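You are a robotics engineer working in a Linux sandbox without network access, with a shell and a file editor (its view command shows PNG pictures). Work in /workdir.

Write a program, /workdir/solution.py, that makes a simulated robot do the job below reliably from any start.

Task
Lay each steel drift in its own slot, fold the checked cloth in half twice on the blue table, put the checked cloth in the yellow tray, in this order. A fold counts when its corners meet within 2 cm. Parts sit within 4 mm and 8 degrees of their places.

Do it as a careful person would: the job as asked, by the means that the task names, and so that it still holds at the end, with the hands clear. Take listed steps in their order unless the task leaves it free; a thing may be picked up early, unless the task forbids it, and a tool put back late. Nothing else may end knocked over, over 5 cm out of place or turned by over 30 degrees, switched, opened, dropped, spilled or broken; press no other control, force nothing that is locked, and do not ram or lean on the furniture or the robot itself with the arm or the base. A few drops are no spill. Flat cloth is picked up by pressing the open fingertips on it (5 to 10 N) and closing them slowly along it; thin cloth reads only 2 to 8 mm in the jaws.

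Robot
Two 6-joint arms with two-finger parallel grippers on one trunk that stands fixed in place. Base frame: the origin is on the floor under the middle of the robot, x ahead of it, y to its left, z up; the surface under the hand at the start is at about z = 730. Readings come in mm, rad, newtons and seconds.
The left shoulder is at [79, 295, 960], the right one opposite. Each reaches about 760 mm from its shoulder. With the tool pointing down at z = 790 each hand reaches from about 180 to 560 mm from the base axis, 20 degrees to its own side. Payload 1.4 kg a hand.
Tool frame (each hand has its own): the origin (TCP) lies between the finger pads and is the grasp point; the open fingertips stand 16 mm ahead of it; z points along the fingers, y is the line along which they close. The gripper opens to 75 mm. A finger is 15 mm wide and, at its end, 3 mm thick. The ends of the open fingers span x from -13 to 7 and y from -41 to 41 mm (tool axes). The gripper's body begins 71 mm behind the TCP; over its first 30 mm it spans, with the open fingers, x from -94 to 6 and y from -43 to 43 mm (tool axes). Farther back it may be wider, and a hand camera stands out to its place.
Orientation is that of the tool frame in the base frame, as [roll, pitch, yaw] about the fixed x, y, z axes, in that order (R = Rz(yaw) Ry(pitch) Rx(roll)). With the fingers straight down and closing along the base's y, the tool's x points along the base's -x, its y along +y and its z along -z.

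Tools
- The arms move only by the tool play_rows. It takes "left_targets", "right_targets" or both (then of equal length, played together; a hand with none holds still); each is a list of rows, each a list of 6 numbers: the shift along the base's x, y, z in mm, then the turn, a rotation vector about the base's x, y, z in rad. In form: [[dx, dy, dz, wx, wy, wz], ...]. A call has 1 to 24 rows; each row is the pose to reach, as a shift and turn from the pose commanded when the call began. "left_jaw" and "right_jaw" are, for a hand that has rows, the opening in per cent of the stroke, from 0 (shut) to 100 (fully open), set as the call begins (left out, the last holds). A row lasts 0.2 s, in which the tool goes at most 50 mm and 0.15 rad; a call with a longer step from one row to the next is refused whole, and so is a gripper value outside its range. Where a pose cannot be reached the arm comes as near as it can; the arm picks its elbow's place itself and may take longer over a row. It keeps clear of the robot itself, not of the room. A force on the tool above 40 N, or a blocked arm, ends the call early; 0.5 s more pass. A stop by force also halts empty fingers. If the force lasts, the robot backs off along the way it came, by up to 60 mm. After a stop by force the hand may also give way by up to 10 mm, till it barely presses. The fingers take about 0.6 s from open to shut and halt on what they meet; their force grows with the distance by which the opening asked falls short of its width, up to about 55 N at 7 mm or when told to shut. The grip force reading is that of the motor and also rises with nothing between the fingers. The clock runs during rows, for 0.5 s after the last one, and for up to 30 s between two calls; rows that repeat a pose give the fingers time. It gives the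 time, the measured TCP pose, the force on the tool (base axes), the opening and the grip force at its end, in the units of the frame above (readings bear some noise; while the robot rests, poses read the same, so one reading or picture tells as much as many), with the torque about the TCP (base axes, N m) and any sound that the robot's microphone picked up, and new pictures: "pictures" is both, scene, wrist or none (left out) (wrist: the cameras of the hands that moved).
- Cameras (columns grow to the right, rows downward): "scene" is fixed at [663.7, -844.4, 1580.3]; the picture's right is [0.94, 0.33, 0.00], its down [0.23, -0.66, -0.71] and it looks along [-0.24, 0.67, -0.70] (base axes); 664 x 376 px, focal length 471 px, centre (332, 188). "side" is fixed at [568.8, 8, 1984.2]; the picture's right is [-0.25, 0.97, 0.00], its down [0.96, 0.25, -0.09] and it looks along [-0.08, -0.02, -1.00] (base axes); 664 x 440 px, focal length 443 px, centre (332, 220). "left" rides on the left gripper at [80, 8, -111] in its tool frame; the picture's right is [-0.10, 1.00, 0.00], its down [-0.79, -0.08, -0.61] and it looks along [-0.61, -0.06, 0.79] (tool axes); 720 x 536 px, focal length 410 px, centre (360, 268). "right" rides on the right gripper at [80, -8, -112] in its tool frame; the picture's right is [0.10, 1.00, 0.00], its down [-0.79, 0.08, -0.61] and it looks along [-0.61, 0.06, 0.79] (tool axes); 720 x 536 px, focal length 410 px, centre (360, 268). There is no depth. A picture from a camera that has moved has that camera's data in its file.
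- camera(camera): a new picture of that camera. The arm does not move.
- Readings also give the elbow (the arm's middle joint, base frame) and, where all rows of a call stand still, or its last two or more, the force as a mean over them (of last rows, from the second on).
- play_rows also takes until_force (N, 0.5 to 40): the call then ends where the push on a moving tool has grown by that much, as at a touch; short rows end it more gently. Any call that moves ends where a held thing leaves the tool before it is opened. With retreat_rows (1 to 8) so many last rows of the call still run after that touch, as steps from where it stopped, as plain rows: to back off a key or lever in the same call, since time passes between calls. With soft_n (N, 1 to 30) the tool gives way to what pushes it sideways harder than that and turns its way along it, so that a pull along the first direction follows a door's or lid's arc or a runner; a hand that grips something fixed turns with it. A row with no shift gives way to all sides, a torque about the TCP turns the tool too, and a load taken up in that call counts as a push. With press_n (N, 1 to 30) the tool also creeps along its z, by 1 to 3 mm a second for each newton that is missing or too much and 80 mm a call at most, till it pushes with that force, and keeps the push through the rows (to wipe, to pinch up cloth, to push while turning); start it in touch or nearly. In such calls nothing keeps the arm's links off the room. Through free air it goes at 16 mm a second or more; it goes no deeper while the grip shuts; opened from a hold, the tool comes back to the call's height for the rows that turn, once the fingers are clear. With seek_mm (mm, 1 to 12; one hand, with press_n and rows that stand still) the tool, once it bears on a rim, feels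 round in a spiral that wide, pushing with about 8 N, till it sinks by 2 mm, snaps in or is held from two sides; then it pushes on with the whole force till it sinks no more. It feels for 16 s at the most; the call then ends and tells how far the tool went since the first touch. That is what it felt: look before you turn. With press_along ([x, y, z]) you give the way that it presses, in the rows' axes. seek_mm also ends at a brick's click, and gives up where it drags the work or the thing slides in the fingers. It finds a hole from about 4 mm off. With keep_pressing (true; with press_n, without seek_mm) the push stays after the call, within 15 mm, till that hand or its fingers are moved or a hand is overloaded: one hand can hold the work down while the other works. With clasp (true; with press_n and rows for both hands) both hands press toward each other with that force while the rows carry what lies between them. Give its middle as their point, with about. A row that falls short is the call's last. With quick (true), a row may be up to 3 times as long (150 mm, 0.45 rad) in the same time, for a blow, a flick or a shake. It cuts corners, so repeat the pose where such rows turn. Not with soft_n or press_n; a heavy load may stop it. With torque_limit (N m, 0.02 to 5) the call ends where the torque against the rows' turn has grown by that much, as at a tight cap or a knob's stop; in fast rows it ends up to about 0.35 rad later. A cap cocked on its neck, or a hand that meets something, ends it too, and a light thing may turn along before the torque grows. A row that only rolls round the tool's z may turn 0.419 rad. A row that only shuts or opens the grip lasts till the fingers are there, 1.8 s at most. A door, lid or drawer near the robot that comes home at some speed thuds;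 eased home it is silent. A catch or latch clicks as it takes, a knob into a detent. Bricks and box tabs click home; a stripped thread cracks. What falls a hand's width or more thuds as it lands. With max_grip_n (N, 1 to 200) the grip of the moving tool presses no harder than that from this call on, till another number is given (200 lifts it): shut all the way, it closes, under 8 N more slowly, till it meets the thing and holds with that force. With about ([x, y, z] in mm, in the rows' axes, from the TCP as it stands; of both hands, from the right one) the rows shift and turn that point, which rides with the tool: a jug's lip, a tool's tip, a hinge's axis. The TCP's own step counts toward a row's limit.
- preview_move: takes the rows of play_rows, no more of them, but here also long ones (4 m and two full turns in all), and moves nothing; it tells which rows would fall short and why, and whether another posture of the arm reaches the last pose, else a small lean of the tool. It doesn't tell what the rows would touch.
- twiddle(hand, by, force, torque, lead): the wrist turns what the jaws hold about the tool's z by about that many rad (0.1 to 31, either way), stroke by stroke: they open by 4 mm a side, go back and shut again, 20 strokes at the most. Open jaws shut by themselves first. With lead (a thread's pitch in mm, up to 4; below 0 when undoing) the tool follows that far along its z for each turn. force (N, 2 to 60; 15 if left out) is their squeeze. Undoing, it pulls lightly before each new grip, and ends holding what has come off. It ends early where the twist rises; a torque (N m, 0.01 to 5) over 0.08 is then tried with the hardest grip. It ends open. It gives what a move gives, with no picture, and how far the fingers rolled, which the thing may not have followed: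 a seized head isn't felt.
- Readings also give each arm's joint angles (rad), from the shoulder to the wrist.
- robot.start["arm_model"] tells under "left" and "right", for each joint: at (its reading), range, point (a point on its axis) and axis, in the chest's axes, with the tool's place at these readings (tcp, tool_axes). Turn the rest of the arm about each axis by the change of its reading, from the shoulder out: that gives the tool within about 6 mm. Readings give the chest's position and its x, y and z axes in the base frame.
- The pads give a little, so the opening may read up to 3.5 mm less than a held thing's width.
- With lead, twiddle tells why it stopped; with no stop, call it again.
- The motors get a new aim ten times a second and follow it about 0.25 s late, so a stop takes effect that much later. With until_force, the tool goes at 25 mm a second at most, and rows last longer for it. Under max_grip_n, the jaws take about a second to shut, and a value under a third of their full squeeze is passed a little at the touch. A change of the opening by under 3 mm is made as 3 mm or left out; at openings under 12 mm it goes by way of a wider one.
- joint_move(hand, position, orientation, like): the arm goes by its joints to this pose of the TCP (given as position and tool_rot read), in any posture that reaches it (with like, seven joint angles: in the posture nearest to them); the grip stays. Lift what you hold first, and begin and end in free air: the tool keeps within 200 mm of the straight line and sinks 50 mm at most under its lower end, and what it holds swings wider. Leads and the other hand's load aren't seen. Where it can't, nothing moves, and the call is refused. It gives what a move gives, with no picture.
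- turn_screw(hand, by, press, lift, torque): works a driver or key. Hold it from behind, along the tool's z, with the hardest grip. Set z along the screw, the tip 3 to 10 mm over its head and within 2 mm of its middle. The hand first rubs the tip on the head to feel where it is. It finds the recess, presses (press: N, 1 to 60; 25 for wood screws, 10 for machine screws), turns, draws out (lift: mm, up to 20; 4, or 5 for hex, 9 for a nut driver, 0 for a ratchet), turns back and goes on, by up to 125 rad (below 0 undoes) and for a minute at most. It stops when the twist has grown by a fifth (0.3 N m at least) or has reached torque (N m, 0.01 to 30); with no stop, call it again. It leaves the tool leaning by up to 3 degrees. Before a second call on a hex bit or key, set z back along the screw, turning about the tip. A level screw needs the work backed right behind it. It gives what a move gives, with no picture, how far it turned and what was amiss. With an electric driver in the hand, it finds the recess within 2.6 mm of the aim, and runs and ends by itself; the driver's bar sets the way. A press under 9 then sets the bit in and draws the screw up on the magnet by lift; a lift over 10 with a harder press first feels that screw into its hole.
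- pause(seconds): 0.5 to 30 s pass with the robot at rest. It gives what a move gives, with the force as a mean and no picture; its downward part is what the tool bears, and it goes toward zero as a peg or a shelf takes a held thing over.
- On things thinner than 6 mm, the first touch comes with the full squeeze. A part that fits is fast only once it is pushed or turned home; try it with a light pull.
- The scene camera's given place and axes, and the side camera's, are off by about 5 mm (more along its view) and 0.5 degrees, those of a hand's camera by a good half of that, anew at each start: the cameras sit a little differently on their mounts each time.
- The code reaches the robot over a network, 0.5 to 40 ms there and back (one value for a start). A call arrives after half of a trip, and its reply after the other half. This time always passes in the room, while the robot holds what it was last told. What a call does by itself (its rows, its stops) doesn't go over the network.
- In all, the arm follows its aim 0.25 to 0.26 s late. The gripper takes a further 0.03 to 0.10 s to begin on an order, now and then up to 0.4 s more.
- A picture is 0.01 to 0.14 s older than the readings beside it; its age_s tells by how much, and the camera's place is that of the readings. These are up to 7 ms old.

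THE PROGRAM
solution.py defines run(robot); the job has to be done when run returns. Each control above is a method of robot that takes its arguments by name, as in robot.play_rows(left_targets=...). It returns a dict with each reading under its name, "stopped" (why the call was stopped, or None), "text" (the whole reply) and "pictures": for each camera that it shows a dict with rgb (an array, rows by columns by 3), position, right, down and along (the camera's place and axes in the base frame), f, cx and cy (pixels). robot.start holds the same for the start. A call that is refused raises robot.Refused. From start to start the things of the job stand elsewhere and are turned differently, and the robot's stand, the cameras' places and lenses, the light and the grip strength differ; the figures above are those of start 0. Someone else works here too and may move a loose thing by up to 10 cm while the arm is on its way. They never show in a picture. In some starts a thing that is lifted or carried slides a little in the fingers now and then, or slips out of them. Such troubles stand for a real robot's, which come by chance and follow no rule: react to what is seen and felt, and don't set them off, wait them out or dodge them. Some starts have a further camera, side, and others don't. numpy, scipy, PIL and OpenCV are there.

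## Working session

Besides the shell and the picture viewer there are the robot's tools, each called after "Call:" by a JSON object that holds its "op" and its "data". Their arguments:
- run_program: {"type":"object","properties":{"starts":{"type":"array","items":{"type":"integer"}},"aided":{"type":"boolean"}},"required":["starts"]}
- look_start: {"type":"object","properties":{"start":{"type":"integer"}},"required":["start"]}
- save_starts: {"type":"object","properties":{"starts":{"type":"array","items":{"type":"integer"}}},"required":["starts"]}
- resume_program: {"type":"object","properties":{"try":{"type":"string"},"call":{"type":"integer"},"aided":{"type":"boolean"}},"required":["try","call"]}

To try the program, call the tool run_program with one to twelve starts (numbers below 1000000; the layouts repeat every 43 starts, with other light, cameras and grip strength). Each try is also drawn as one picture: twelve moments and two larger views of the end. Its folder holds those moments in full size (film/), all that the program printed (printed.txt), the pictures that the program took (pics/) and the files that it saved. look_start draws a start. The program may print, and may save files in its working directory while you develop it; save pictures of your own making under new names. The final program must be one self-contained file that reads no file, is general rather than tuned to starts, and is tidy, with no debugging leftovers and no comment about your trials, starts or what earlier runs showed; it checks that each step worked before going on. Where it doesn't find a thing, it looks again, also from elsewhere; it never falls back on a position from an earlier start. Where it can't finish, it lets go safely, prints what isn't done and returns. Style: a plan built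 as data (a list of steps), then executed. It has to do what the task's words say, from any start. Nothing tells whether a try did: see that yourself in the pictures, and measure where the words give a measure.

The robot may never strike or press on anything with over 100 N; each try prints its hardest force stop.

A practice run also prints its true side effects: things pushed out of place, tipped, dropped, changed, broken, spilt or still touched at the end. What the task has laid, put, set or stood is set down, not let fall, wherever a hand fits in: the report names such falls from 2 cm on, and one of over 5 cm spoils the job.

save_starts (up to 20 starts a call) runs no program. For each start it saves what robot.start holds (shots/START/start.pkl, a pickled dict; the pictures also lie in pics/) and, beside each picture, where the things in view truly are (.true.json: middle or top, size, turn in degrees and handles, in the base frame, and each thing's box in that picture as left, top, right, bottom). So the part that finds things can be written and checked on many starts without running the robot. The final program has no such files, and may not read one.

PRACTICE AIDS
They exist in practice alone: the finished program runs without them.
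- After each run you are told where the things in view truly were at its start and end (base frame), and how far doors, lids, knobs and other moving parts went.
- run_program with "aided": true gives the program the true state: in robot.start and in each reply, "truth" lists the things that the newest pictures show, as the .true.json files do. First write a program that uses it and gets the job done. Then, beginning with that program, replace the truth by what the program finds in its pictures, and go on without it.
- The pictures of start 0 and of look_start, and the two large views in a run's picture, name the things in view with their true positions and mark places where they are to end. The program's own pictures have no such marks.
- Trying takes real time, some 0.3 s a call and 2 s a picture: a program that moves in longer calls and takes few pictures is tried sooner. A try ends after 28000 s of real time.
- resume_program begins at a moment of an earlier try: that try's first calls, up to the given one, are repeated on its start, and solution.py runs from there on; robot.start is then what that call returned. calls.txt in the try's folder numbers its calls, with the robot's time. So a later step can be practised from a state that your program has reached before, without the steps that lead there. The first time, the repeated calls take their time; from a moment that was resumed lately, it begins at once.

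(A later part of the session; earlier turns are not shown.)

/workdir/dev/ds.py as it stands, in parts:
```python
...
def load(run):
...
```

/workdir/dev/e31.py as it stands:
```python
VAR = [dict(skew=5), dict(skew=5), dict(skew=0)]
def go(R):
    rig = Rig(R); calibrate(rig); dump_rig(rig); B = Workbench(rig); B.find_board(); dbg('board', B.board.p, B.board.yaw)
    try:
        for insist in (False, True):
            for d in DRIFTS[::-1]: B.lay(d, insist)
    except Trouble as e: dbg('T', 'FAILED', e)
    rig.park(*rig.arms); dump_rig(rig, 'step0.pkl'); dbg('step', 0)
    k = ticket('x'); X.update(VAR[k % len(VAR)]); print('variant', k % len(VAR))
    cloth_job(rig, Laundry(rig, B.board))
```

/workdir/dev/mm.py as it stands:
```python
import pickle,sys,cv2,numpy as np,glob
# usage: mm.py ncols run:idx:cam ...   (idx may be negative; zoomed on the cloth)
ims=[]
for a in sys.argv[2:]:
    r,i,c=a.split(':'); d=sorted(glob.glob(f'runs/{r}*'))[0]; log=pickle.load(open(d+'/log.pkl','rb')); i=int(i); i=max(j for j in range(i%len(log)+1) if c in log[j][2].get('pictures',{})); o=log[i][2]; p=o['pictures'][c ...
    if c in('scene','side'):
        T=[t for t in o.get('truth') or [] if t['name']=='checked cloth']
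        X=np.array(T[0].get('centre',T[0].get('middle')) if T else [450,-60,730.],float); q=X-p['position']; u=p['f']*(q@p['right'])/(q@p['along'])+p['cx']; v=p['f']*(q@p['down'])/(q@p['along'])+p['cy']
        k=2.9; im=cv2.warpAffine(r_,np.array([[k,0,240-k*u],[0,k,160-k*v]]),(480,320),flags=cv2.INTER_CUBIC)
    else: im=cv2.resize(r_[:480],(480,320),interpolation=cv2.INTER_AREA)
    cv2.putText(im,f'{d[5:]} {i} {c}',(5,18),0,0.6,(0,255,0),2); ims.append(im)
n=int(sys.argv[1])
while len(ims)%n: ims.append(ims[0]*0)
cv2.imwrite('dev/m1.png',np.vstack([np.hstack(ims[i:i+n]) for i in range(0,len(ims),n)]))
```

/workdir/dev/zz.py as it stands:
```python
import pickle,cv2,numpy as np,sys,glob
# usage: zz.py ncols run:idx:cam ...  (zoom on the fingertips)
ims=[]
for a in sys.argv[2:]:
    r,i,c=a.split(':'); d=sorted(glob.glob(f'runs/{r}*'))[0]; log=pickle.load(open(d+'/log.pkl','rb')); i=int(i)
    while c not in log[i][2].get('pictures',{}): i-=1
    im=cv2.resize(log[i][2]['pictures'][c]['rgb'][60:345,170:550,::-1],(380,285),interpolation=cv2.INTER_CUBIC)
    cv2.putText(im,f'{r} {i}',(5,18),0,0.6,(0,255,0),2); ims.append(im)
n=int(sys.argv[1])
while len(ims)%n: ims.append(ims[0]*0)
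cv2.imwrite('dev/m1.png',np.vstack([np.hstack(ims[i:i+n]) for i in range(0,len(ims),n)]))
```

Call:
{"op": "run_program", "data": {"starts": [12,15,33,37,23,16], "aided": true}}

```text
start 12: the program ran to its end; ended at 545 s after 282 calls; force stops 0; side effects: none; picture: runs/090_start12/film.png
truly, at the start (base frame, mm): long drift middle [437.0, 168.0, 738.0], turned -92.0 degrees; medium drift middle [354.0, 342.0, 738.0], turned -85.0 degrees; short drift middle [444.0, 367.0, 738.0], turned -108.0 degrees; stubby drift middle [500.0, 348.0, 738.0], turned 96.0 degrees; tiny drift middle [512.0, 120.0, 738.0], turned -132.0 degrees; checked cloth middle [602.0, -88.0, 731.0], its own corners [[433.0, 55.0, 731.0], [459.0, -252.0, 731.0], [774.0, -231.0, 731.0], [747.0, 83.0, 731.0]], 100% lying open; blue table top [595.0, -15.0, 730.0], turned -90.0 degrees; yellow tray top [562.0, -370.0, 734.0], turned -92.0 degrees; yellow tray middle [562.0, -370.0, 745.0], turned -92.0 degrees
truly, at the end (base frame, mm): long drift middle [629.0, 335.0, 754.0], turned 0.0 degrees; medium drift middle [629.0, 288.0, 754.0], turned -179.0 degrees; short drift middle [629.0, 240.0, 754.0], turned 180.0 degrees; stubby drift middle [629.0, 192.0, 754.0], turned 0.0 degrees; tiny drift middle [629.0, 144.0, 754.0], turned 0.0 degrees; checked cloth middle [551.0, -362.0, 743.0], its own corners [[627.0, -304.0, 736.0], [609.0, -335.0, 738.0], [586.0, -264.0, 735.0], [601.0, -300.0, 769.0]], 24% lying open; blue table top [595.0, -15.0, 730.0], turned -90.0 degrees; yellow tray top [562.0, -370.0, 734.0], turned -92.0 degrees; yellow tray middle [562.0, -370.0, 745.0], turned -92.0 degrees
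truly, parts that move: door turns from 0 (shut) to 100 (open) degrees: 0 at the start, 0 to 0 on the way, 0 at the end
variant 0
183 scoop 37 37 jaws 2.4 2.1 behind 0.0 0.0 | 197 fold1 L 5,-33,20 R -66,-7,3 top 34 | 208 fold1 L 14,-26,34 R -22,-63,3 top 35 | 232 scoop 46 56 jaws 1.8 3.9 behind 0.0 0.0 | 246 fold2 28,-39,-1 0,-55,-15 -2,15,-19 ALL 70 top 40 | 273 scoop 51 jaws 3.0 behind 0.25 | 281 end 26,-4,-33 8,-35,-31 -15,36,-34 ALL 74 top 39

start 15: the program ran to its end; ended at 527 s after 294 calls; force stops 0; side effects: none; picture: runs/090_start15/film.png
truly, at the start (base frame, mm): long drift middle [309.0, 207.0, 738.0], turned -90.0 degrees; medium drift middle [432.0, 151.0, 738.0], turned 84.0 degrees; short drift middle [485.0, 90.0, 738.0], turned -90.0 degrees; stubby drift middle [552.0, 370.0, 738.0], turned -169.0 degrees; tiny drift middle [386.0, 50.0, 738.0], turned -167.0 degrees; checked cloth middle [574.0, -138.0, 731.0], its own corners [[404.0, 4.0, 731.0], [435.0, -310.0, 731.0], [747.0, -280.0, 731.0], [718.0, 34.0, 731.0]], 100% lying open; blue table top [595.0, -65.0, 730.0], turned -90.0 degrees; yellow tray top [439.0, -448.0, 734.0], turned -93.0 degrees; yellow tray middle [439.0, -448.0, 745.0], turned -93.0 degrees
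truly, at the end (base frame, mm): long drift middle [629.0, 286.0, 754.0], turned 0.0 degrees; medium drift middle [629.0, 238.0, 754.0], turned 0.0 degrees; short drift middle [629.0, 191.0, 754.0], turned 0.0 degrees; stubby drift middle [629.0, 141.0, 754.0], turned 180.0 degrees; tiny drift middle [629.0, 95.0, 754.0], turned 178.0 degrees; checked cloth middle [427.0, -435.0, 744.0], its own corners [[521.0, -372.0, 737.0], [464.0, -378.0, 746.0], [416.0, -338.0, 770.0], [484.0, -366.0, 755.0]], 29% lying open; blue table top [595.0, -65.0, 730.0], turned -90.0 degrees; yellow tray top [439.0, -448.0, 734.0], turned -93.0 degrees; yellow tray middle [439.0, -448.0, 745.0], turned -93.0 degrees; door middle [-149.0, 472.0, 999.0], turned to 0.0 degrees (shut 0.0, open 100.0)
truly, parts that move: door turns from 0 (shut) to 100 (open) degrees: 0 at the start, 0 to 0 on the way, 0 at the end
variant 2
  REACH 215
191 scoop 41 39 jaws 2.2 2.1 behind 0.0 0.0 | 204 fold1 L -67,-1,3 R -75,5,9 top 16 | 217 fold1 L -17,-67,3 R -25,-69,10 top 17 | 233 scoop 48 49 jaws 2.2 4.2 behind 0.0 0.0 | 247 fold2 -27,-74,-10 -51,-45,-7 -19,26,-10 ALL 100 top 35 | 268 scoop 47 jaws 2.7 behind 1.0 | 285 scoop 48 jaws 2.5 behind 0.0 | 293 end 37,-6,-18 -20,-12,-9 -68,28,15 ALL 115 top 44

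start 33: the program ran to its end; ended at 469 s after 260 calls; force stops 0; side effects: none; picture: runs/090_start33/film.png
truly, at the start (base frame, mm): long drift middle [395.0, 266.0, 738.0], turned -91.0 degrees; medium drift middle [386.0, 436.0, 738.0], turned 67.0 degrees; short drift middle [496.0, 245.0, 738.0], turned -88.0 degrees; stubby drift middle [335.0, 284.0, 738.0], turned 84.0 degrees; tiny drift middle [487.0, 463.0, 738.0], turned -118.0 degrees; checked cloth middle [586.0, 34.0, 731.0], its own corners [[435.0, 196.0, 731.0], [427.0, -120.0, 731.0], [740.0, -128.0, 731.0], [750.0, 187.0, 731.0]], 100% lying open; blue table top [595.0, 85.0, 730.0], turned -90.0 degrees; yellow tray top [474.0, -305.0, 734.0], turned -86.0 degrees; yellow tray middle [474.0, -305.0, 745.0], turned -86.0 degrees
truly, at the end (base frame, mm): long drift middle [629.0, 435.0, 754.0], turned 0.0 degrees; medium drift middle [629.0, 387.0, 754.0], turned 0.0 degrees; short drift middle [629.0, 341.0, 754.0], turned 0.0 degrees; stubby drift middle [629.0, 292.0, 754.0], turned 0.0 degrees; tiny drift middle [629.0, 245.0, 754.0], turned 180.0 degrees; checked cloth middle [451.0, -300.0, 741.0], its own corners [[439.0, -293.0, 748.0], [527.0, -275.0, 740.0], [522.0, -239.0, 735.0], [420.0, -240.0, 747.0]], 20% lying open; blue table top [595.0, 85.0, 730.0], turned -90.0 degrees; yellow tray top [474.0, -305.0, 734.0], turned -86.0 degrees; yellow tray middle [474.0, -305.0, 745.0], turned -86.0 degrees
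variant 1
180 scoop 35 38 jaws 2.1 2.3 behind 0.0 0.0 | 192 fold1 L -34,-14,6 R -40,-4,6 top 19 | 203 fold1 L 1,-38,4 R -13,-38,6 top 17 | 219 scoop 51 52 jaws 12.2 3.4 behind 0.0 0.0 | 232 fold2 5,-43,12 75,-70,-4 89,-27,-9 ALL 102 top 33 | 251 scoop 48 jaws 4.7 behind 0.02 | 259 end 19,-53,1 107,-35,-7 102,1,-12 ALL 112 top 38

start 37: the program ran to its end; ended at 560 s after 311 calls; force stops 0; side effects: none; picture: runs/090_start37/film.png
truly, at the start (base frame, mm): long drift middle [307.0, 204.0, 738.0], turned -99.0 degrees; medium drift middle [254.0, 330.0, 738.0], turned -92.0 degrees; short drift middle [357.0, 181.0, 738.0], turned -93.0 degrees; stubby drift middle [358.0, 428.0, 738.0], turned 146.0 degrees; tiny drift middle [397.0, 316.0, 738.0], turned -91.0 degrees; checked cloth middle [402.0, -37.0, 731.0], its own corners [[225.0, 96.0, 731.0], [272.0, -216.0, 731.0], [583.0, -170.0, 731.0], [536.0, 142.0, 731.0]], 100% lying open; blue table top [495.0, 35.0, 730.0], turned -90.0 degrees; yellow tray top [476.0, -342.0, 734.0], turned -84.0 degrees
truly, at the end (base frame, mm): long drift middle [529.0, 385.0, 754.0], turned 0.0 degrees; medium drift middle [529.0, 337.0, 754.0], turned 0.0 degrees; short drift middle [529.0, 289.0, 754.0], turned -1.0 degrees; stubby drift middle [529.0, 241.0, 754.0], turned 180.0 degrees; tiny drift middle [529.0, 193.0, 754.0], turned 0.0 degrees; checked cloth middle [461.0, -336.0, 742.0], its own corners [[521.0, -250.0, 748.0], [519.0, -254.0, 744.0], [517.0, -248.0, 735.0], [501.0, -254.0, 749.0]], 25% lying open; blue table top [495.0, 35.0, 730.0], turned -90.0 degrees; yellow tray top [476.0, -342.0, 734.0], turned -84.0 degrees; yellow tray middle [476.0, -342.0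, 745.0], turned -84.0 degrees
  REACH 60
variant 2
213 scoop 40 36 jaws 2.2 2.5 behind 0.0 0.0 | 227 fold1 L 1,-10,3 R -18,5,18 top 19 | 238 fold1 L 7,-4,2 R -12,-15,17 top 18 | 254 scoop 49 50 jaws 6.4 2.8 behind 0.0 0.0 | 266 fold2 5,2,-4 -1,-11,-6 1,-6,-13 ALL 14 top 24 | 287 scoop 46 jaws 2.5 behind 0.8 | 302 scoop 49 jaws 3.1 behind 0.0 | 310 end 20,4,-1 18,0,-5 16,6,-14 ALL 22 top 56

start 23: the program ran to its end; ended at 490 s after 287 calls; force stops 0; side effects: none; picture: runs/090_start23/film.png
truly, at the start (base frame, mm): long drift middle [360.0, 180.0, 738.0], turned -90.0 degrees; medium drift middle [297.0, 245.0, 738.0], turned -87.0 degrees; short drift middle [424.0, 143.0, 738.0], turned -79.0 degrees; stubby drift middle [431.0, 285.0, 738.0], turned 161.0 degrees; tiny drift middle [359.0, 59.0, 738.0], turned -2.0 degrees; checked cloth middle [464.0, -125.0, 731.0], its own corners [[308.0, 32.0, 731.0], [310.0, -284.0, 731.0], [623.0, -283.0, 731.0], [623.0, 33.0, 731.0]], 100% lying open; blue table top [545.0, -65.0, 730.0], turned -90.0 degrees; yellow tray top [386.0, -449.0, 734.0], turned -91.0 degrees
truly, at the end (base frame, mm): long drift middle [579.0, 286.0, 754.0], turned 0.0 degrees; medium drift middle [579.0, 238.0, 754.0], turned 0.0 degrees; short drift middle [579.0, 189.0, 754.0], turned -1.0 degrees; stubby drift middle [579.0, 141.0, 754.0], turned 180.0 degrees; tiny drift middle [579.0, 95.0, 754.0], turned 0.0 degrees; checked cloth middle [387.0, -443.0, 741.0], its own corners [[453.0, -343.0, 741.0], [472.0, -379.0, 735.0], [463.0, -375.0, 735.0], [433.0, -393.0, 752.0]], 29% lying open; blue table top [545.0, -65.0, 730.0], turned -90.0 degrees; yellow tray top [386.0, -449.0, 734.0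], turned -91.0 degrees; yellow tray middle [386.0, -449.0, 745.0], turned -91.0 degrees
variant 0
162 scoop 38 36 jaws 2.0 2.6 behind 0.0 0.0 | 176 fold1 L 24,-19,12 R -14,0,2 top 22 | 187 fold1 L 29,18,12 R -5,-10,2 top 22 | 203 scoop 50 51 jaws 3.2 2.6 behind 0.0 0.0 | 217 fold2 -11,22,15 39,-20,-28 35,-6,-28 ALL 78 top 44 | 244 scoop 48 jaws 2.9 behind 0.91 | 261 scoop 51 jaws 3.2 behind 0.92 | 278 scoop 50 jaws 3.2 behind 0.35 | 286 end 20,50,-11 39,14,-17 30,18,-17 ALL 54 top 33

start 16: the program ran to its end; ended at 475 s after 258 calls; force stops 0; side effects: none; picture: runs/090_start16/film.png
truly, at the start (base frame, mm): long drift middle [410.0, 280.0, 738.0], turned -90.0 degrees; medium drift middle [342.0, 244.0, 738.0], turned 125.0 degrees; short drift middle [388.0, 392.0, 738.0], turned -170.0 degrees; stubby drift middle [509.0, 379.0, 738.0], turned -103.0 degrees; tiny drift middle [445.0, 149.0, 738.0], turned -92.0 degrees; checked cloth middle [505.0, -25.0, 731.0], its own corners [[325.0, 105.0, 731.0], [378.0, -207.0, 731.0], [688.0, -155.0, 731.0], [636.0, 157.0, 731.0]], 100% lying open; blue table top [595.0, 35.0, 730.0], turned -90.0 degrees; yellow tray top [613.0, -318.0, 734.0], turned -90.0 degrees
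truly, at the end (base frame, mm): long drift middle [629.0, 386.0, 754.0], turned 0.0 degrees; medium drift middle [629.0, 339.0, 754.0], turned 180.0 degrees; short drift middle [630.0, 290.0, 754.0], turned -180.0 degrees; stubby drift middle [629.0, 242.0, 754.0], turned -180.0 degrees; tiny drift middle [629.0, 194.0, 754.0], turned 0.0 degrees; checked cloth middle [613.0, -307.0, 743.0], its own corners [[721.0, -236.0, 735.0], [674.0, -278.0, 737.0], [651.0, -217.0, 735.0], [695.0, -263.0, 751.0]], 29% lying open; blue table top [595.0, 35.0, 730.0], turned -90.0 degrees; yellow tray top [613.0, -318.0, 734.0], turned -90.0 degrees; yellow tray middle [613.0, -318.0, 745.0], turned -90.0 degrees
truly, parts that move: door turns from 0 (shut) to 100 (open) degrees: 0 at the start, 0 to 0 on the way, 0 at the end
variant 1
176 scoop 36 35 jaws 2.2 2.8 behind 0.0 0.0 | 190 fold1 L -37,-13,7 R -72,-4,13 top 26 | 200 fold1 L -8,-40,8 R -35,-66,15 top 25 | 216 scoop 48 52 jaws 4.6 3.5 behind 0.0 0.0 | 230 fold2 45,-33,-3 -8,-65,-31 0,20,-36 ALL 85 top 42 | 249 scoop 48 jaws 8.3 behind 0.23 | 257 end 26,27,-16 -21,-15,-14 -44,46,-16 ALL 72 top 36
```

```bash
cd /workdir; for d in 090_start15 090_start33 090_start16; do sed -n '/step 1/,/step 2/p' runs/$d/dbg.txt | grep -vE "step|tray" | cut -c1-100 | tail -8; done; echo; sed -n '/done/,/fold1/p' runs/074_start15/dbg.txt | tail -9 | cut -c1-100; python3 dev/mm.py 4 090_start15:196:left 090_start15:201:left 090_start15:201:right 090_start15:207:scene
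```

```text
192 t lifted 408,11,54 408,-289,65 673,-297,0 671,21,0 jaws 2.2 2.1
194 t high 355,11,163 357,-291,175 523,-299,0 523,18,0 jaws 2.2 2.1
196 t spread 437,13,86 437,-291,95 522,-299,0 524,18,0 jaws 2.2 2.1
197 corner 47.59 257.92 [-19.8  -2.7] 0.02
198 corner 117.75 364.6 [5.9 1.4] -0.03
198 bottom [-18.1  -4.2] [-19.8  -2.7] 274.38 275.87
201 t landed 484,9,10 484,-294,20 524,-301,0 527,17,0 jaws 2.2 2.2
204 T fold1 L -67,-1,3 R -75,5,9 top 16
181 t lifted 459,191,68 454,-114,56 716,-123,0 721,195,0 jaws 2.1 2.3
183 t high 355,198,182 349,-113,169 512,-117,0 517,200,0 jaws 2.1 2.3
185 t spread 434,195,101 426,-116,89 513,-118,0 516,200,0 jaws 2.1 2.3
186 corner 54.13 236.21 [-20.6   8.2] 0.05
187 corner 73.76 398.33 [5.8 0.4] -0.03
187 bottom [-27.2   4.7] [-20.6   8.2] 273.38 277.05
189 t landed 485,193,26 472,-117,14 513,-117,0 516,199,0 jaws 2.1 2.3
192 T fold1 L -34,-14,6 R -40,-4,6 top 19
177 t lifted 385,125,59 393,-176,64 658,-181,0 649,137,0 jaws 2.2 2.8
179 t high 345,126,171 355,-179,176 520,-188,0 515,130,0 jaws 2.2 2.8
181 t spread 424,128,91 434,-177,96 520,-188,0 515,130,0 jaws 2.2 2.8
182 corner 70.77 227.57 [-21.5  -7.5] 0.02
183 corner 53.58 436.78 [ 8.5 -0.5] -0.04
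183 bottom [-17.1  -8. ] [-21.5  -7.5] 272.23 272.83
187 t landed 485,119,14 482,-187,20 541,-185,0 510,128,0 jaws 2.2 2.8
190 T fold1 L -37,-13,7 R -72,-4,13 top 26

172 at 24.6 27.48
174 t high 354,-2,163 384,-317,167 549,-304,0 524,11,0 jaws 2.2 2.2
176 t spread 423,4,88 454,-310,86 548,-305,0 524,12,0 jaws 2.2 2.2
177 corner 575.05 225.27 [-12.4  -4.8] 0.15
178 corner 55.36 293.08 [-11.1  -5.5] 0.0
178 bottom [-12.4  -4.8] [-11.1  -5.5] 279.77 278.96
180 t landed 481,5,10 513,-307,13 554,-304,0 526,13,0 jaws 2.2 2.2
182 t opened 487,-5,37 534,-301,25 554,-304,0 526,13,0 jaws 44.2 44.2
184 T fold1 L -1,-2,2 R 1,2,3 top 8
```

View /workdir/dev/m1.png

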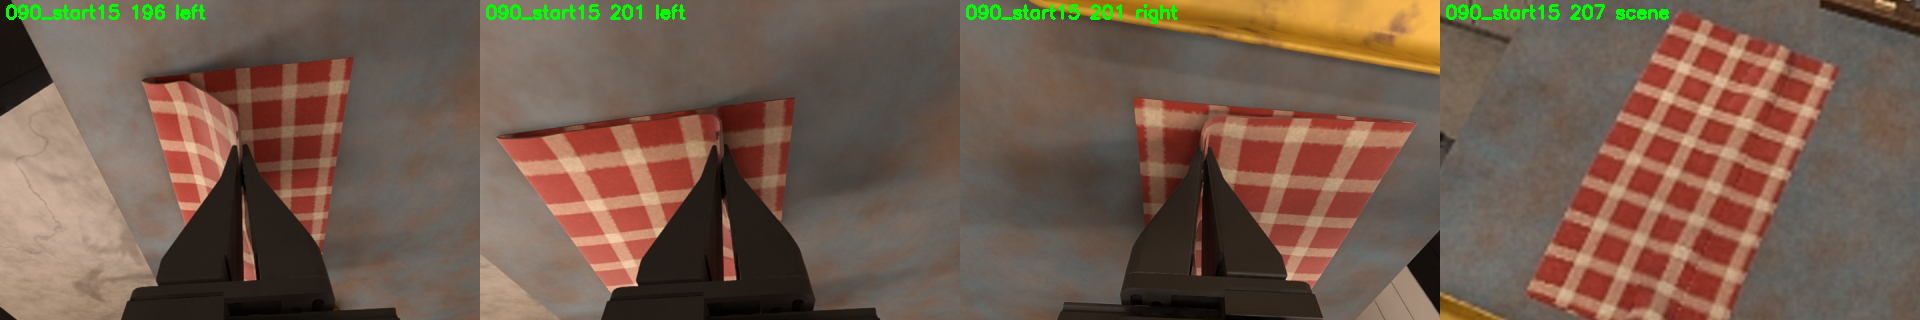

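```bash
cd /workdir; python3 - <<'E'
import pickle,numpy as np
for r,a,b in (('074_start15',179,185),('090_start15',199,205),('090_start16',184,191)):
    log=pickle.load(open(f'runs/{r}/log.pkl','rb')); print(r)
    for i in range(a,b):
        n,k,o=log[i]; t=k.get('left_targets',[[0]*6]); print(i,len(t),np.round(t[-1][:3]),k.get('left_jaw'),'->',o['time_s'],o.get('left_gripper_width'),o.get('left_finger_force'),o.get('left_position'),o.get('right_position'))
E
python3 dev/zz.py 5 074_start15:180:left 074_start15:182:left 074_start15:182:right 074_start20:194:left 090_start15:201:left
```

```text
074_start15
179 11 [ 59.  -0. -74.] None -> 318.7 2.2 55.5 [483.3, -7.2, 759.4] [512.0, -285.5, 758.9]
180 1 [0. 0. 0.] None -> 319.6 2.2 55.5 [483.4, -7.3, 759.6] [512.1, -285.6, 758.9]
181 5 [0. 0. 0.] 58.666666666666664 -> 321.6 44.2 0.0 [483.2, -6.8, 756.8] [513.2, -286.1, 759.0]
182 1 [0. 0. 0.] None -> 322.3 44.2 0.0 [483.2, -6.8, 756.8] [513.2, -286.1, 759.0]
183 14 [58.  8. 62.] None -> 326.7 44.2 0.1 [540.3, 2.9, 808.2] [571.9, -282.4, 809.4]
184 1 [0. 0. 0.] None -> 327.4 44.2 0.0 [540.3, 2.7, 808.4] [572.0, -282.3, 809.5]
090_start15
199 11 [ 47.  -3. -77.] None -> 357.3 2.2 55.9 [482.4, 0.1, 760.6] [485.3, -276.6, 759.0]
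200 2 [ 1. -0. -2.] None -> 358.3 2.2 56.0 [485.4, 0.3, 759.4] [485.3, -276.6, 758.9]
201 1 [0. 0. 0.] None -> 359.0 2.2 55.9 [485.3, 0.3, 759.3] [485.3, -276.6, 758.9]
202 5 [0. 0. 0.] 58.666666666666664 -> 361.0 43.5 0.1 [484.7, 1.0, 756.8] [485.3, -277.8, 759.2]
203 14 [63.  1. 64.] None -> 365.0 43.5 0.0 [545.8, 4.9, 809.8] [549.0, -278.6, 813.3]
204 1 [0. 0. 0.] None -> 365.8 43.5 0.0 [545.5, 5.1, 809.3] [549.1, -278.6, 813.2]
090_start16
184 11 [ 59.  -8. -77.] None -> 337.0 2.2 8.4 [485.1, 98.9, 762.8] [486.2, -164.1, 764.0]
185 2 [-1. -1. -2.] None -> 338.0 2.2 8.2 [487.0, 98.3, 761.1] [486.4, -164.7, 762.8]
186 2 [-1.  2.  9.] None -> 338.9 2.2 8.2 [485.5, 99.3, 760.6] [486.4, -164.7, 762.7]
187 1 [0. 0. 0.] None -> 339.6 2.2 9.2 [485.5, 99.3, 760.6] [486.4, -164.8, 762.7]
188 5 [0. 0. 0.] 58.666666666666664 -> 341.6 43.6 0.1 [482.3, 102.6, 760.6] [487.0, -166.7, 762.7]
189 15 [59.  1. 58.] None -> 345.4 43.6 0.0 [543.6, 104.3, 815.3] [545.9, -167.4, 814.9]
190 1 [0. 0. 0.] None -> 346.1 43.6 0.1 [543.4, 104.3, 815.0] [546.0, -167.3, 815.1]
```

View /workdir/dev/m1.png

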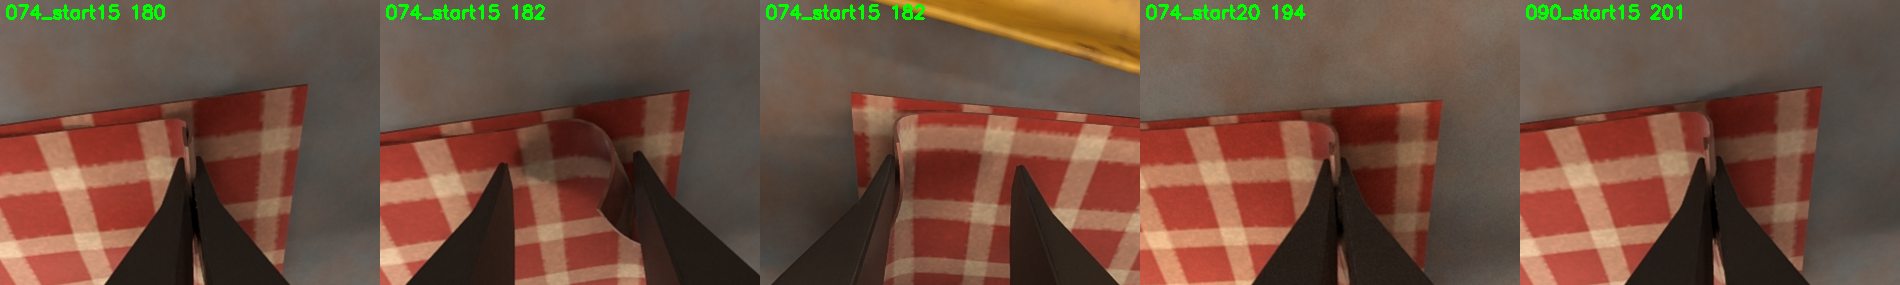

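```bash
cd /workdir && wc -l src/*.py dev/rec.py dev/e31.py && cat src/65_fold.py
```

```text
  230 src/10_geom.py
  124 src/20_table.py
  348 src/30_arm.py
   37 src/40_survey.py
  180 src/50_board.py
  311 src/55_drifts.py
  111 src/60_cloth.py
  279 src/65_fold.py
  114 dev/rec.py
   10 dev/e31.py
 1744 total


# ---------------------------------------------------------------- folding

X = dict(skew=5, put='side', F2=11, low2=12, W2=66, pre=1)
INSET, GAP, ROOM = 22.0, 8.0, 25.0

Grip = namedtuple("Grip", "span thick force squeeze")


class Track(namedtuple("Track", "start way tilt", defaults=[0.0])):
    """A line on the table, along which the fingers close; they are swung across it by tilt."""

    def point(self, along, aside=0.0):
        return self.start + along * toward(self.way) + aside * toward(self.way + np.pi / 2)

    def moved(self, along, aside=0.0, turn=0.0):
        return Track(self.point(along, aside), self.way + turn, self.tilt)

    def hand(self, arm, along, height, lean=0.0, swing=0.0, level=False):
        """The pose with the fingertips over this point, swung along the track by lean and away from the shoulder
        by swing; if level, only across the track."""
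        yaw = wrap(self.way + np.pi / 2 + 0.6 * arm.side, np.pi) - 0.6 * arm.side
        tip = at(self.point(along), TABLE + height + 6 * np.sin(self.tilt))
        away = yaw if level else heading(tip - arm.points[0])
        R = (rot(at(toward(away - np.pi / 2), 0) * swing) @ rot(at(toward(self.way - np.pi / 2), 0) * lean)
             @ hand_pose(UP, yaw, self.tilt).R)
        return Pose(tip - R @ TIP, R)


def side_track(patch, turn, aside=0.0, tilt=0.0):
    """The track that enters a patch at the middle of a side, heading this many quarter turns left of its yaw."""
    return Track(patch.centre, patch.yaw + turn * np.pi / 2, tilt).moved(-patch.size[turn % 2] / 2, aside)


class Laundry:
    """The cloth and the tray."""

    def __init__(self, rig, board):
        self.rig, self.table = rig, rig.table
        self.board, self.tray = Patch(board.p[:2], board.yaw, BOARD_SIZE, 1.0), None
        self.front = max(self.table.near_corner[0] + 40, 290)

    # ---- looking

    def views(self, *looks):
        """The scene, and a look by each of these arms at its spot."""
        rig, views = self.rig, []
        for arm, spot in looks:
            views.append(rig.look_at(arm, at(spot, TABLE), FAR_FOCUS))
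            rig.park(arm)
        rig.park(*rig.arms)
        scene = rig.scene()
        self.table.add(scene)
        return [scene] + [view for view in views if view]

    def find(self, *size):
        """The cloth; the hands look as well unless the scene shows it in about this size."""
        mask = cloth_mask(self.table, *self.views())
        cloth = patch_of(mask)
        if not resembles(cloth, size, 25):
            centre = cloth.centre if cloth else self.table.near_corner + [230, 450]
            cloth = patch_of(cloth_mask(self.table, *self.views(*[(arm, centre + [0, 70 * arm.side]) for arm in self.rig.arms])))
        if not cloth:
            raise Trouble("the cloth is not to be seen")
        dbg('cloth', *cloth)
        return cloth

    def find_tray(self):
        tray = tray_in(self.table, *self.views())
        for guess in ([250, 130], [130, 130], [370, 130]):
            spot = tray.centre if tray else self.table.near_corner + guess
            tray = tray_in(self.table, *self.views((self.rig.right, spot - [35, 0])))
            dbg('tray', *(tray or ()))
            if tray and norm(tray.centre - spot) < 25:
                self.tray = tray
                return
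        raise Trouble("the tray is not to be seen")

    # ---- moving along tracks

    def poses(self, tracks, along, height, lean=0.0, level=False):
        """Each hand on its track, swung as little as its reach asks."""
        poses = {}
        for arm, track in tracks.items():
            choices = (track.hand(arm, along, height, lean, swing, level) for swing in sorted(np.arange(-6, 17) / 20, key=abs))
            poses[arm] = next((pose for pose in choices if self.rig.reaches(arm, pose)), None)
            if poses[arm] is None:
                raise Trouble(f"the cloth is out of the {arm.name} arm's reach")
        return poses

    def go(self, tracks, *rows, pace=15, **options):
        stops = [self.poses(tracks, *row) for row in rows]
        return self.rig.move({arm: [stop[arm] for stop in stops] for arm in tracks}, pace=pace, **options)

    def corner(self, view, track, side, inset, depth=75):
        """The track moved so as to enter square to the hem, inset from the corner that a picture shows
        on its left (side 1) or right; None if it shows no such corner."""
        cloth, _, shown = cloth_marks(self.table, view, TABLE + 2)
        votes = (shown * (2.0 * cloth - 1)).astype(np.float32)
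        along, aside = np.meshgrid(np.arange(depth, -50, -1.0), np.arange(-110, 50.0), indexing="ij")
        fits = []
        for turn in np.arange(-0.3, 0.31, 0.015):
            frame = track.moved(0, side * inset, turn)
            grid = sample(votes, cell_of(frame.point(along[..., None], side * aside[..., None])))
            errors = np.maximum(grid, 0).sum() - grid.cumsum(0).cumsum(1) + 0.7 * np.hypot(along, aside)
            best = np.unravel_index(errors.argmin(), errors.shape)
            margin = min(errors[(abs(offset - offset[best]) > 6)].min() for offset in (along, aside)) - errors[best]
            fits.append((errors[best], margin, frame.moved(along[best] - 0.5, side * (aside[best] + 0.5 - inset))))
        errors, margin, found = min(fits, key=lambda fit: fit[0])
        dbg('corner', errors, margin, found.start - track.start, found.way - track.way)
        return found if errors < 900 else None

    # ---- sliding

    def with_room(self, cloth):
        """The patch moved sideways as far as it needs to keep off the board and the tray."""
        rims = np.vstack([rim_of(self.board), rim_of(self.tray)])
        shift = max(np.arange(-120.0, 121, 4), key=lambda y: min(gap_to(cloth, rims - [0, y]), ROOM) - 0.1 * abs(y))
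        return cloth._replace(centre=cloth.centre + [0, shift])

    def slide(self, cloth, goal, yaw, lead=0.0):
        """Slide the cloth under the tips of both hands, which stand lead ahead of its middle."""
        rig, steps = self.rig, []
        for t in np.linspace(0, 1, 7):
            there = cloth._replace(centre=cloth.centre + (goal - cloth.centre) * [np.sin(t * np.pi / 2), t],
                                   yaw=cloth.yaw + (yaw - cloth.yaw) * t)
            there = self.with_room(there) if t else there
            across = Track(there.centre, there.yaw).moved(lead)
            steps.append({rig.left: across._replace(tilt=0.23 * abs(there.yaw)).moved(0, 110 + 3 * t),
                          rig.right: across.moved(0, -110 - 3 * t, -np.pi / 2)})
        dbg('slide to', there.centre, there.yaw)
        self.go(steps[0], (0, 70), (0, 25), pace=25, jaw=0, max_grip_n=10)
        rig.settle(self.poses(steps[0], 0, 15), 2, 1)
        rig.press(self.poses(steps[0], 0, 3), -3 * UP)
        stops = [self.poses(step, 0, 3) for step in steps[1:]]
        rig.move({arm: [stop[arm] for stop in stops] for arm in rig.arms}, pace=10, hold=2, force=-3 * UP)
        here = {arm: track._replace(start=arm.pose(TIP)[:2]) for arm, track in steps[-1].items()}
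        rig.press(self.poses(here, 0, 3), -3 * UP)
        self.go(here, (0, 20), (0, 90), pace=15)

    def square_up(self):
        """Bring the open cloth between the board and the tray, its hem square to the robot."""
        self.find_tray()
        for _ in range(3):
            cloth = self.find(CLOTH, CLOTH)
            goal = self.with_room(cloth._replace(centre=np.array([self.front + CLOTH / 2 + 15, cloth.centre[1]]), yaw=0.0))
            ahead, aside = cloth.centre - goal.centre
            if abs(cloth.yaw) < 0.07 and abs(aside) < 14 and ahead > -25:
                return
            self.slide(cloth, goal.centre, 0.0, -np.clip(ahead, 0, 60))
            truth('squared', self.rig)

    def turn_strip(self):
        """Turn the folded cloth till one of its ends faces the robot."""
        strip = self.find(CLOTH / 2, CLOTH)
        self.slide(strip, np.array([self.front + 165, -20]), 1.3)
        truth('fold1', self.rig)

    # ---- folding

    def hover(self, tracks, opening):
        for arm, pose in self.poses(tracks, 0, 70, 0.0, True).items():
            self.rig.travel(arm, pose, jaw=opening, max_grip_n=200)

    def scoop(self, tracks, grip):
        """Take the hem where each track starts: one finger scrapes along the table while the other holds the cloth down.
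        Returns the tracks, starting at the closed fingers, and how much cloth each hand has taken."""
        rig, arms = self.rig, list(tracks)
        middle, height, lean = grip.span / 2 - GAP, 1 + grip.thick / 2, grip.thick / grip.span
        goals, above = (self.poses(tracks, middle, height + rise, lean, True) for rise in (0, 12))
        self.go(tracks, (middle, height + 30, lean, True), (middle, height + 12, lean, True), pace=20, hold=1, jaw=grip.span)
        rig.settle(above, 1.5, 2)
        rig.press(goals, -grip.force * UP, rows=5, pictures='wrist')
        taken = {arm: (arm.pose(TIP)[:2] - track.start) @ toward(track.way) + grip.span / 2 for arm, track in tracks.items()}
        rig.stay(arms, 12 if grip.squeeze < 8 else 6, jaw=0, max_grip_n=grip.squeeze, pictures='wrist')
        rig.press({arm: Pose(at(arm.pose.p, goal.p[2]), goal.R) for arm, goal in goals.items()}, -UP)
        rig.stay(arms, 3)
        rig.stay(arms, 3, jaw=0, max_grip_n=60)
        held = {arm: track._replace(start=arm.pose(TIP)[:2]) for arm, track in tracks.items()}
        self.go(held, (2, 25, lean), (8, 60, lean), pace=12, hold=1, pictures='wrist')
        behind = [self.left_behind(arm, track) for arm, track in held.items()]
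        dbg('T scoop', *[int(v) for v in taken.values()], 'jaws', *[arm.opening for arm in arms], 'behind', *behind)
        truth('lifted', rig)
        if min(arm.opening for arm in arms) > 1 and max(behind) < 0.5:
            return held, taken
        self.let_go(held)
        return None, None

    def left_behind(self, arm, track):
        """How much of the ground where the hem lay still shows cloth."""
        cloth, _, shown = cloth_marks(self.table, arm.view(self.rig.pictures[arm.name]))
        along, aside = np.meshgrid(np.arange(-22, -9.0), np.arange(-12, 13.0))
        return sample((cloth & shown).astype(np.float32), cell_of(track.point(along[..., None], aside[..., None]))).mean()

    def let_go(self, held):
        """Lay a hem back where it was taken."""
        self.go(held, (0, 30), (-10, 14), pace=12, hold=1)
        self.rig.stay(list(held), 5, jaw=60)
        self.go(held, (-15, 35), (-10, 90))

    def fold(self, edge, width, grip, low, skew=0.0):
        """Carry the near corners over to the far ones, and stroke the hem flat. False if they were not taken."""
        rig = self.rig
        tracks = {arm: edge.moved(0, arm.side * (width / 2 - INSET)) for arm in rig.arms}
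        self.hover(tracks, grip.span)
        seen = {arm: self.corner(rig.look(arm), track, arm.side, INSET) for arm, track in tracks.items()}
        if not all(seen.values()):
            return False
        held, taken = self.scoop({arm: track._replace(start=seen[arm].start) for arm, track in tracks.items()}, grip)
        if not held:
            return False
        left, right = (held[arm].start for arm in rig.arms)
        half, edge = norm(left - right) / 2 + 2, edge._replace(start=(left + right) / 2)
        back = min((self.front - min(left[0], right[0])) / np.cos(edge.way), 15)
        self.go({arm: edge.moved(0, arm.side * half) for arm in rig.arms}, (back / 2, 105), (back, 170), hold=1)
        truth('high', rig)
        hem = edge.moved(back + 185, 0, np.pi)
        bed = {arm: hem.moved(0, -arm.side * half) for arm in rig.arms}
        self.go(bed, (135, 125), (105, 90), hold=1)
        truth('spread', rig)
        right = (self.corner(rig.snap(rig.right), bed[rig.right], 1, INSET, 60) or bed[rig.right])
        left = right.moved(0, 2 * INSET - width)
        left, right = (self.corner(rig.snap(rig.left), left, -1, INSET, 60) or left).start, right.start
        dbg('bottom', left - bed[rig.left].start, right - bed[rig.right].start, norm(left - right), 2 * half)
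        hem = Track((left + right) / 2, heading(left - right) + np.pi / 2, edge.tilt)
        bed = {arm: hem.moved(taken[arm] - 3 - arm.side * skew * half * 2 / CLOTH, skew - arm.side * half) for arm in rig.arms}
        self.go(bed, (30, 55), (5, 25), (0, low + 6), pace=12, hold=1)
        rig.settle(self.poses(bed, 0, low + 6), 1.5, 2)
        truth('landed', rig)
        rig.stay(rig.arms, 5, jaw=44)
        clear = -max(taken.values()) - 24
        self.go(bed, (-5, low), (clear, low), (clear, 70), pace=12)
        return True

    def first_fold(self):
        for _ in range(4):
            cloth = self.find(CLOTH, CLOTH)
            if self.fold(side_track(cloth, 0), CLOTH, Grip(52, 1, 9, 7), 8, X['skew']):
                return truth('fold1', self.rig)
        raise Trouble("the cloth's hem cannot be taken up")

    def second_fold(self):
        for _ in range(4):
            strip = self.find(CLOTH, CLOTH / 2)
            if self.fold(side_track(strip, 0, 0, 0.47), strip.size[1], Grip(X['W2'], 3, X['F2'], 60), X['low2']):
                return truth('fold2', self.rig)
        raise Trouble("the folded cloth's end cannot be taken up")

    # ---- putting away

    def put_away(self):
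        rig, arm = self.rig, self.rig.right
        self.find_tray()
        for _ in range(4):
            packet = self.find(CLOTH / 2, CLOTH / 2)
            track = side_track(packet, 0) if X['put'] == 'nose' else side_track(packet, 1, 15)
            self.hover({arm: track}, 62)
            seen = self.corner(rig.look(arm), track, -1 if X['put'] == 'nose' else 1, 82 if X['put'] == 'nose' else 67)
            held, taken = self.scoop({arm: seen or track}, Grip(62, 7, 11, 60))
            if held:
                break
        else:
            raise Trouble("the folded cloth cannot be taken up")
        start, way = held[arm], self.tray.yaw + np.pi / 2
        bed = {arm: Track(self.tray.centre, way).moved(taken[arm] - 3 - 82, 0 if X['put'] == 'nose' else 15)}
        rim = TRAY / 2 + 85 - taken[arm]
        height = 155 if X['put'] == 'nose' else 95
        stops = [self.poses(held, 25, height)[arm]]
        if X['put'] == 'nose':
            mid = Track((start.start + bed[arm].point(rim + 30)) / 2, way + 0.6)
            stops += [self.poses({arm: mid}, 0, height)[arm]]
        rig.move({arm: stops + [self.poses(bed, rim + 30, height - 10)[arm]]}, pace=15, pictures='both')
        self.go(bed, (rim - 25, min(height, 125), 0.1), (60, 72, 0.2), (10, 32, 0.2), (0, 18, 0.2), pace=12, hold=1)
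        truth('laid', rig)
        rig.stay([arm], 5, jaw=45)
        self.go(bed, (-15, 22, 0.2), (-18, 60, 0.2), (0, 120), pace=12)
        rig.park(arm)
        truth('end', rig)
```

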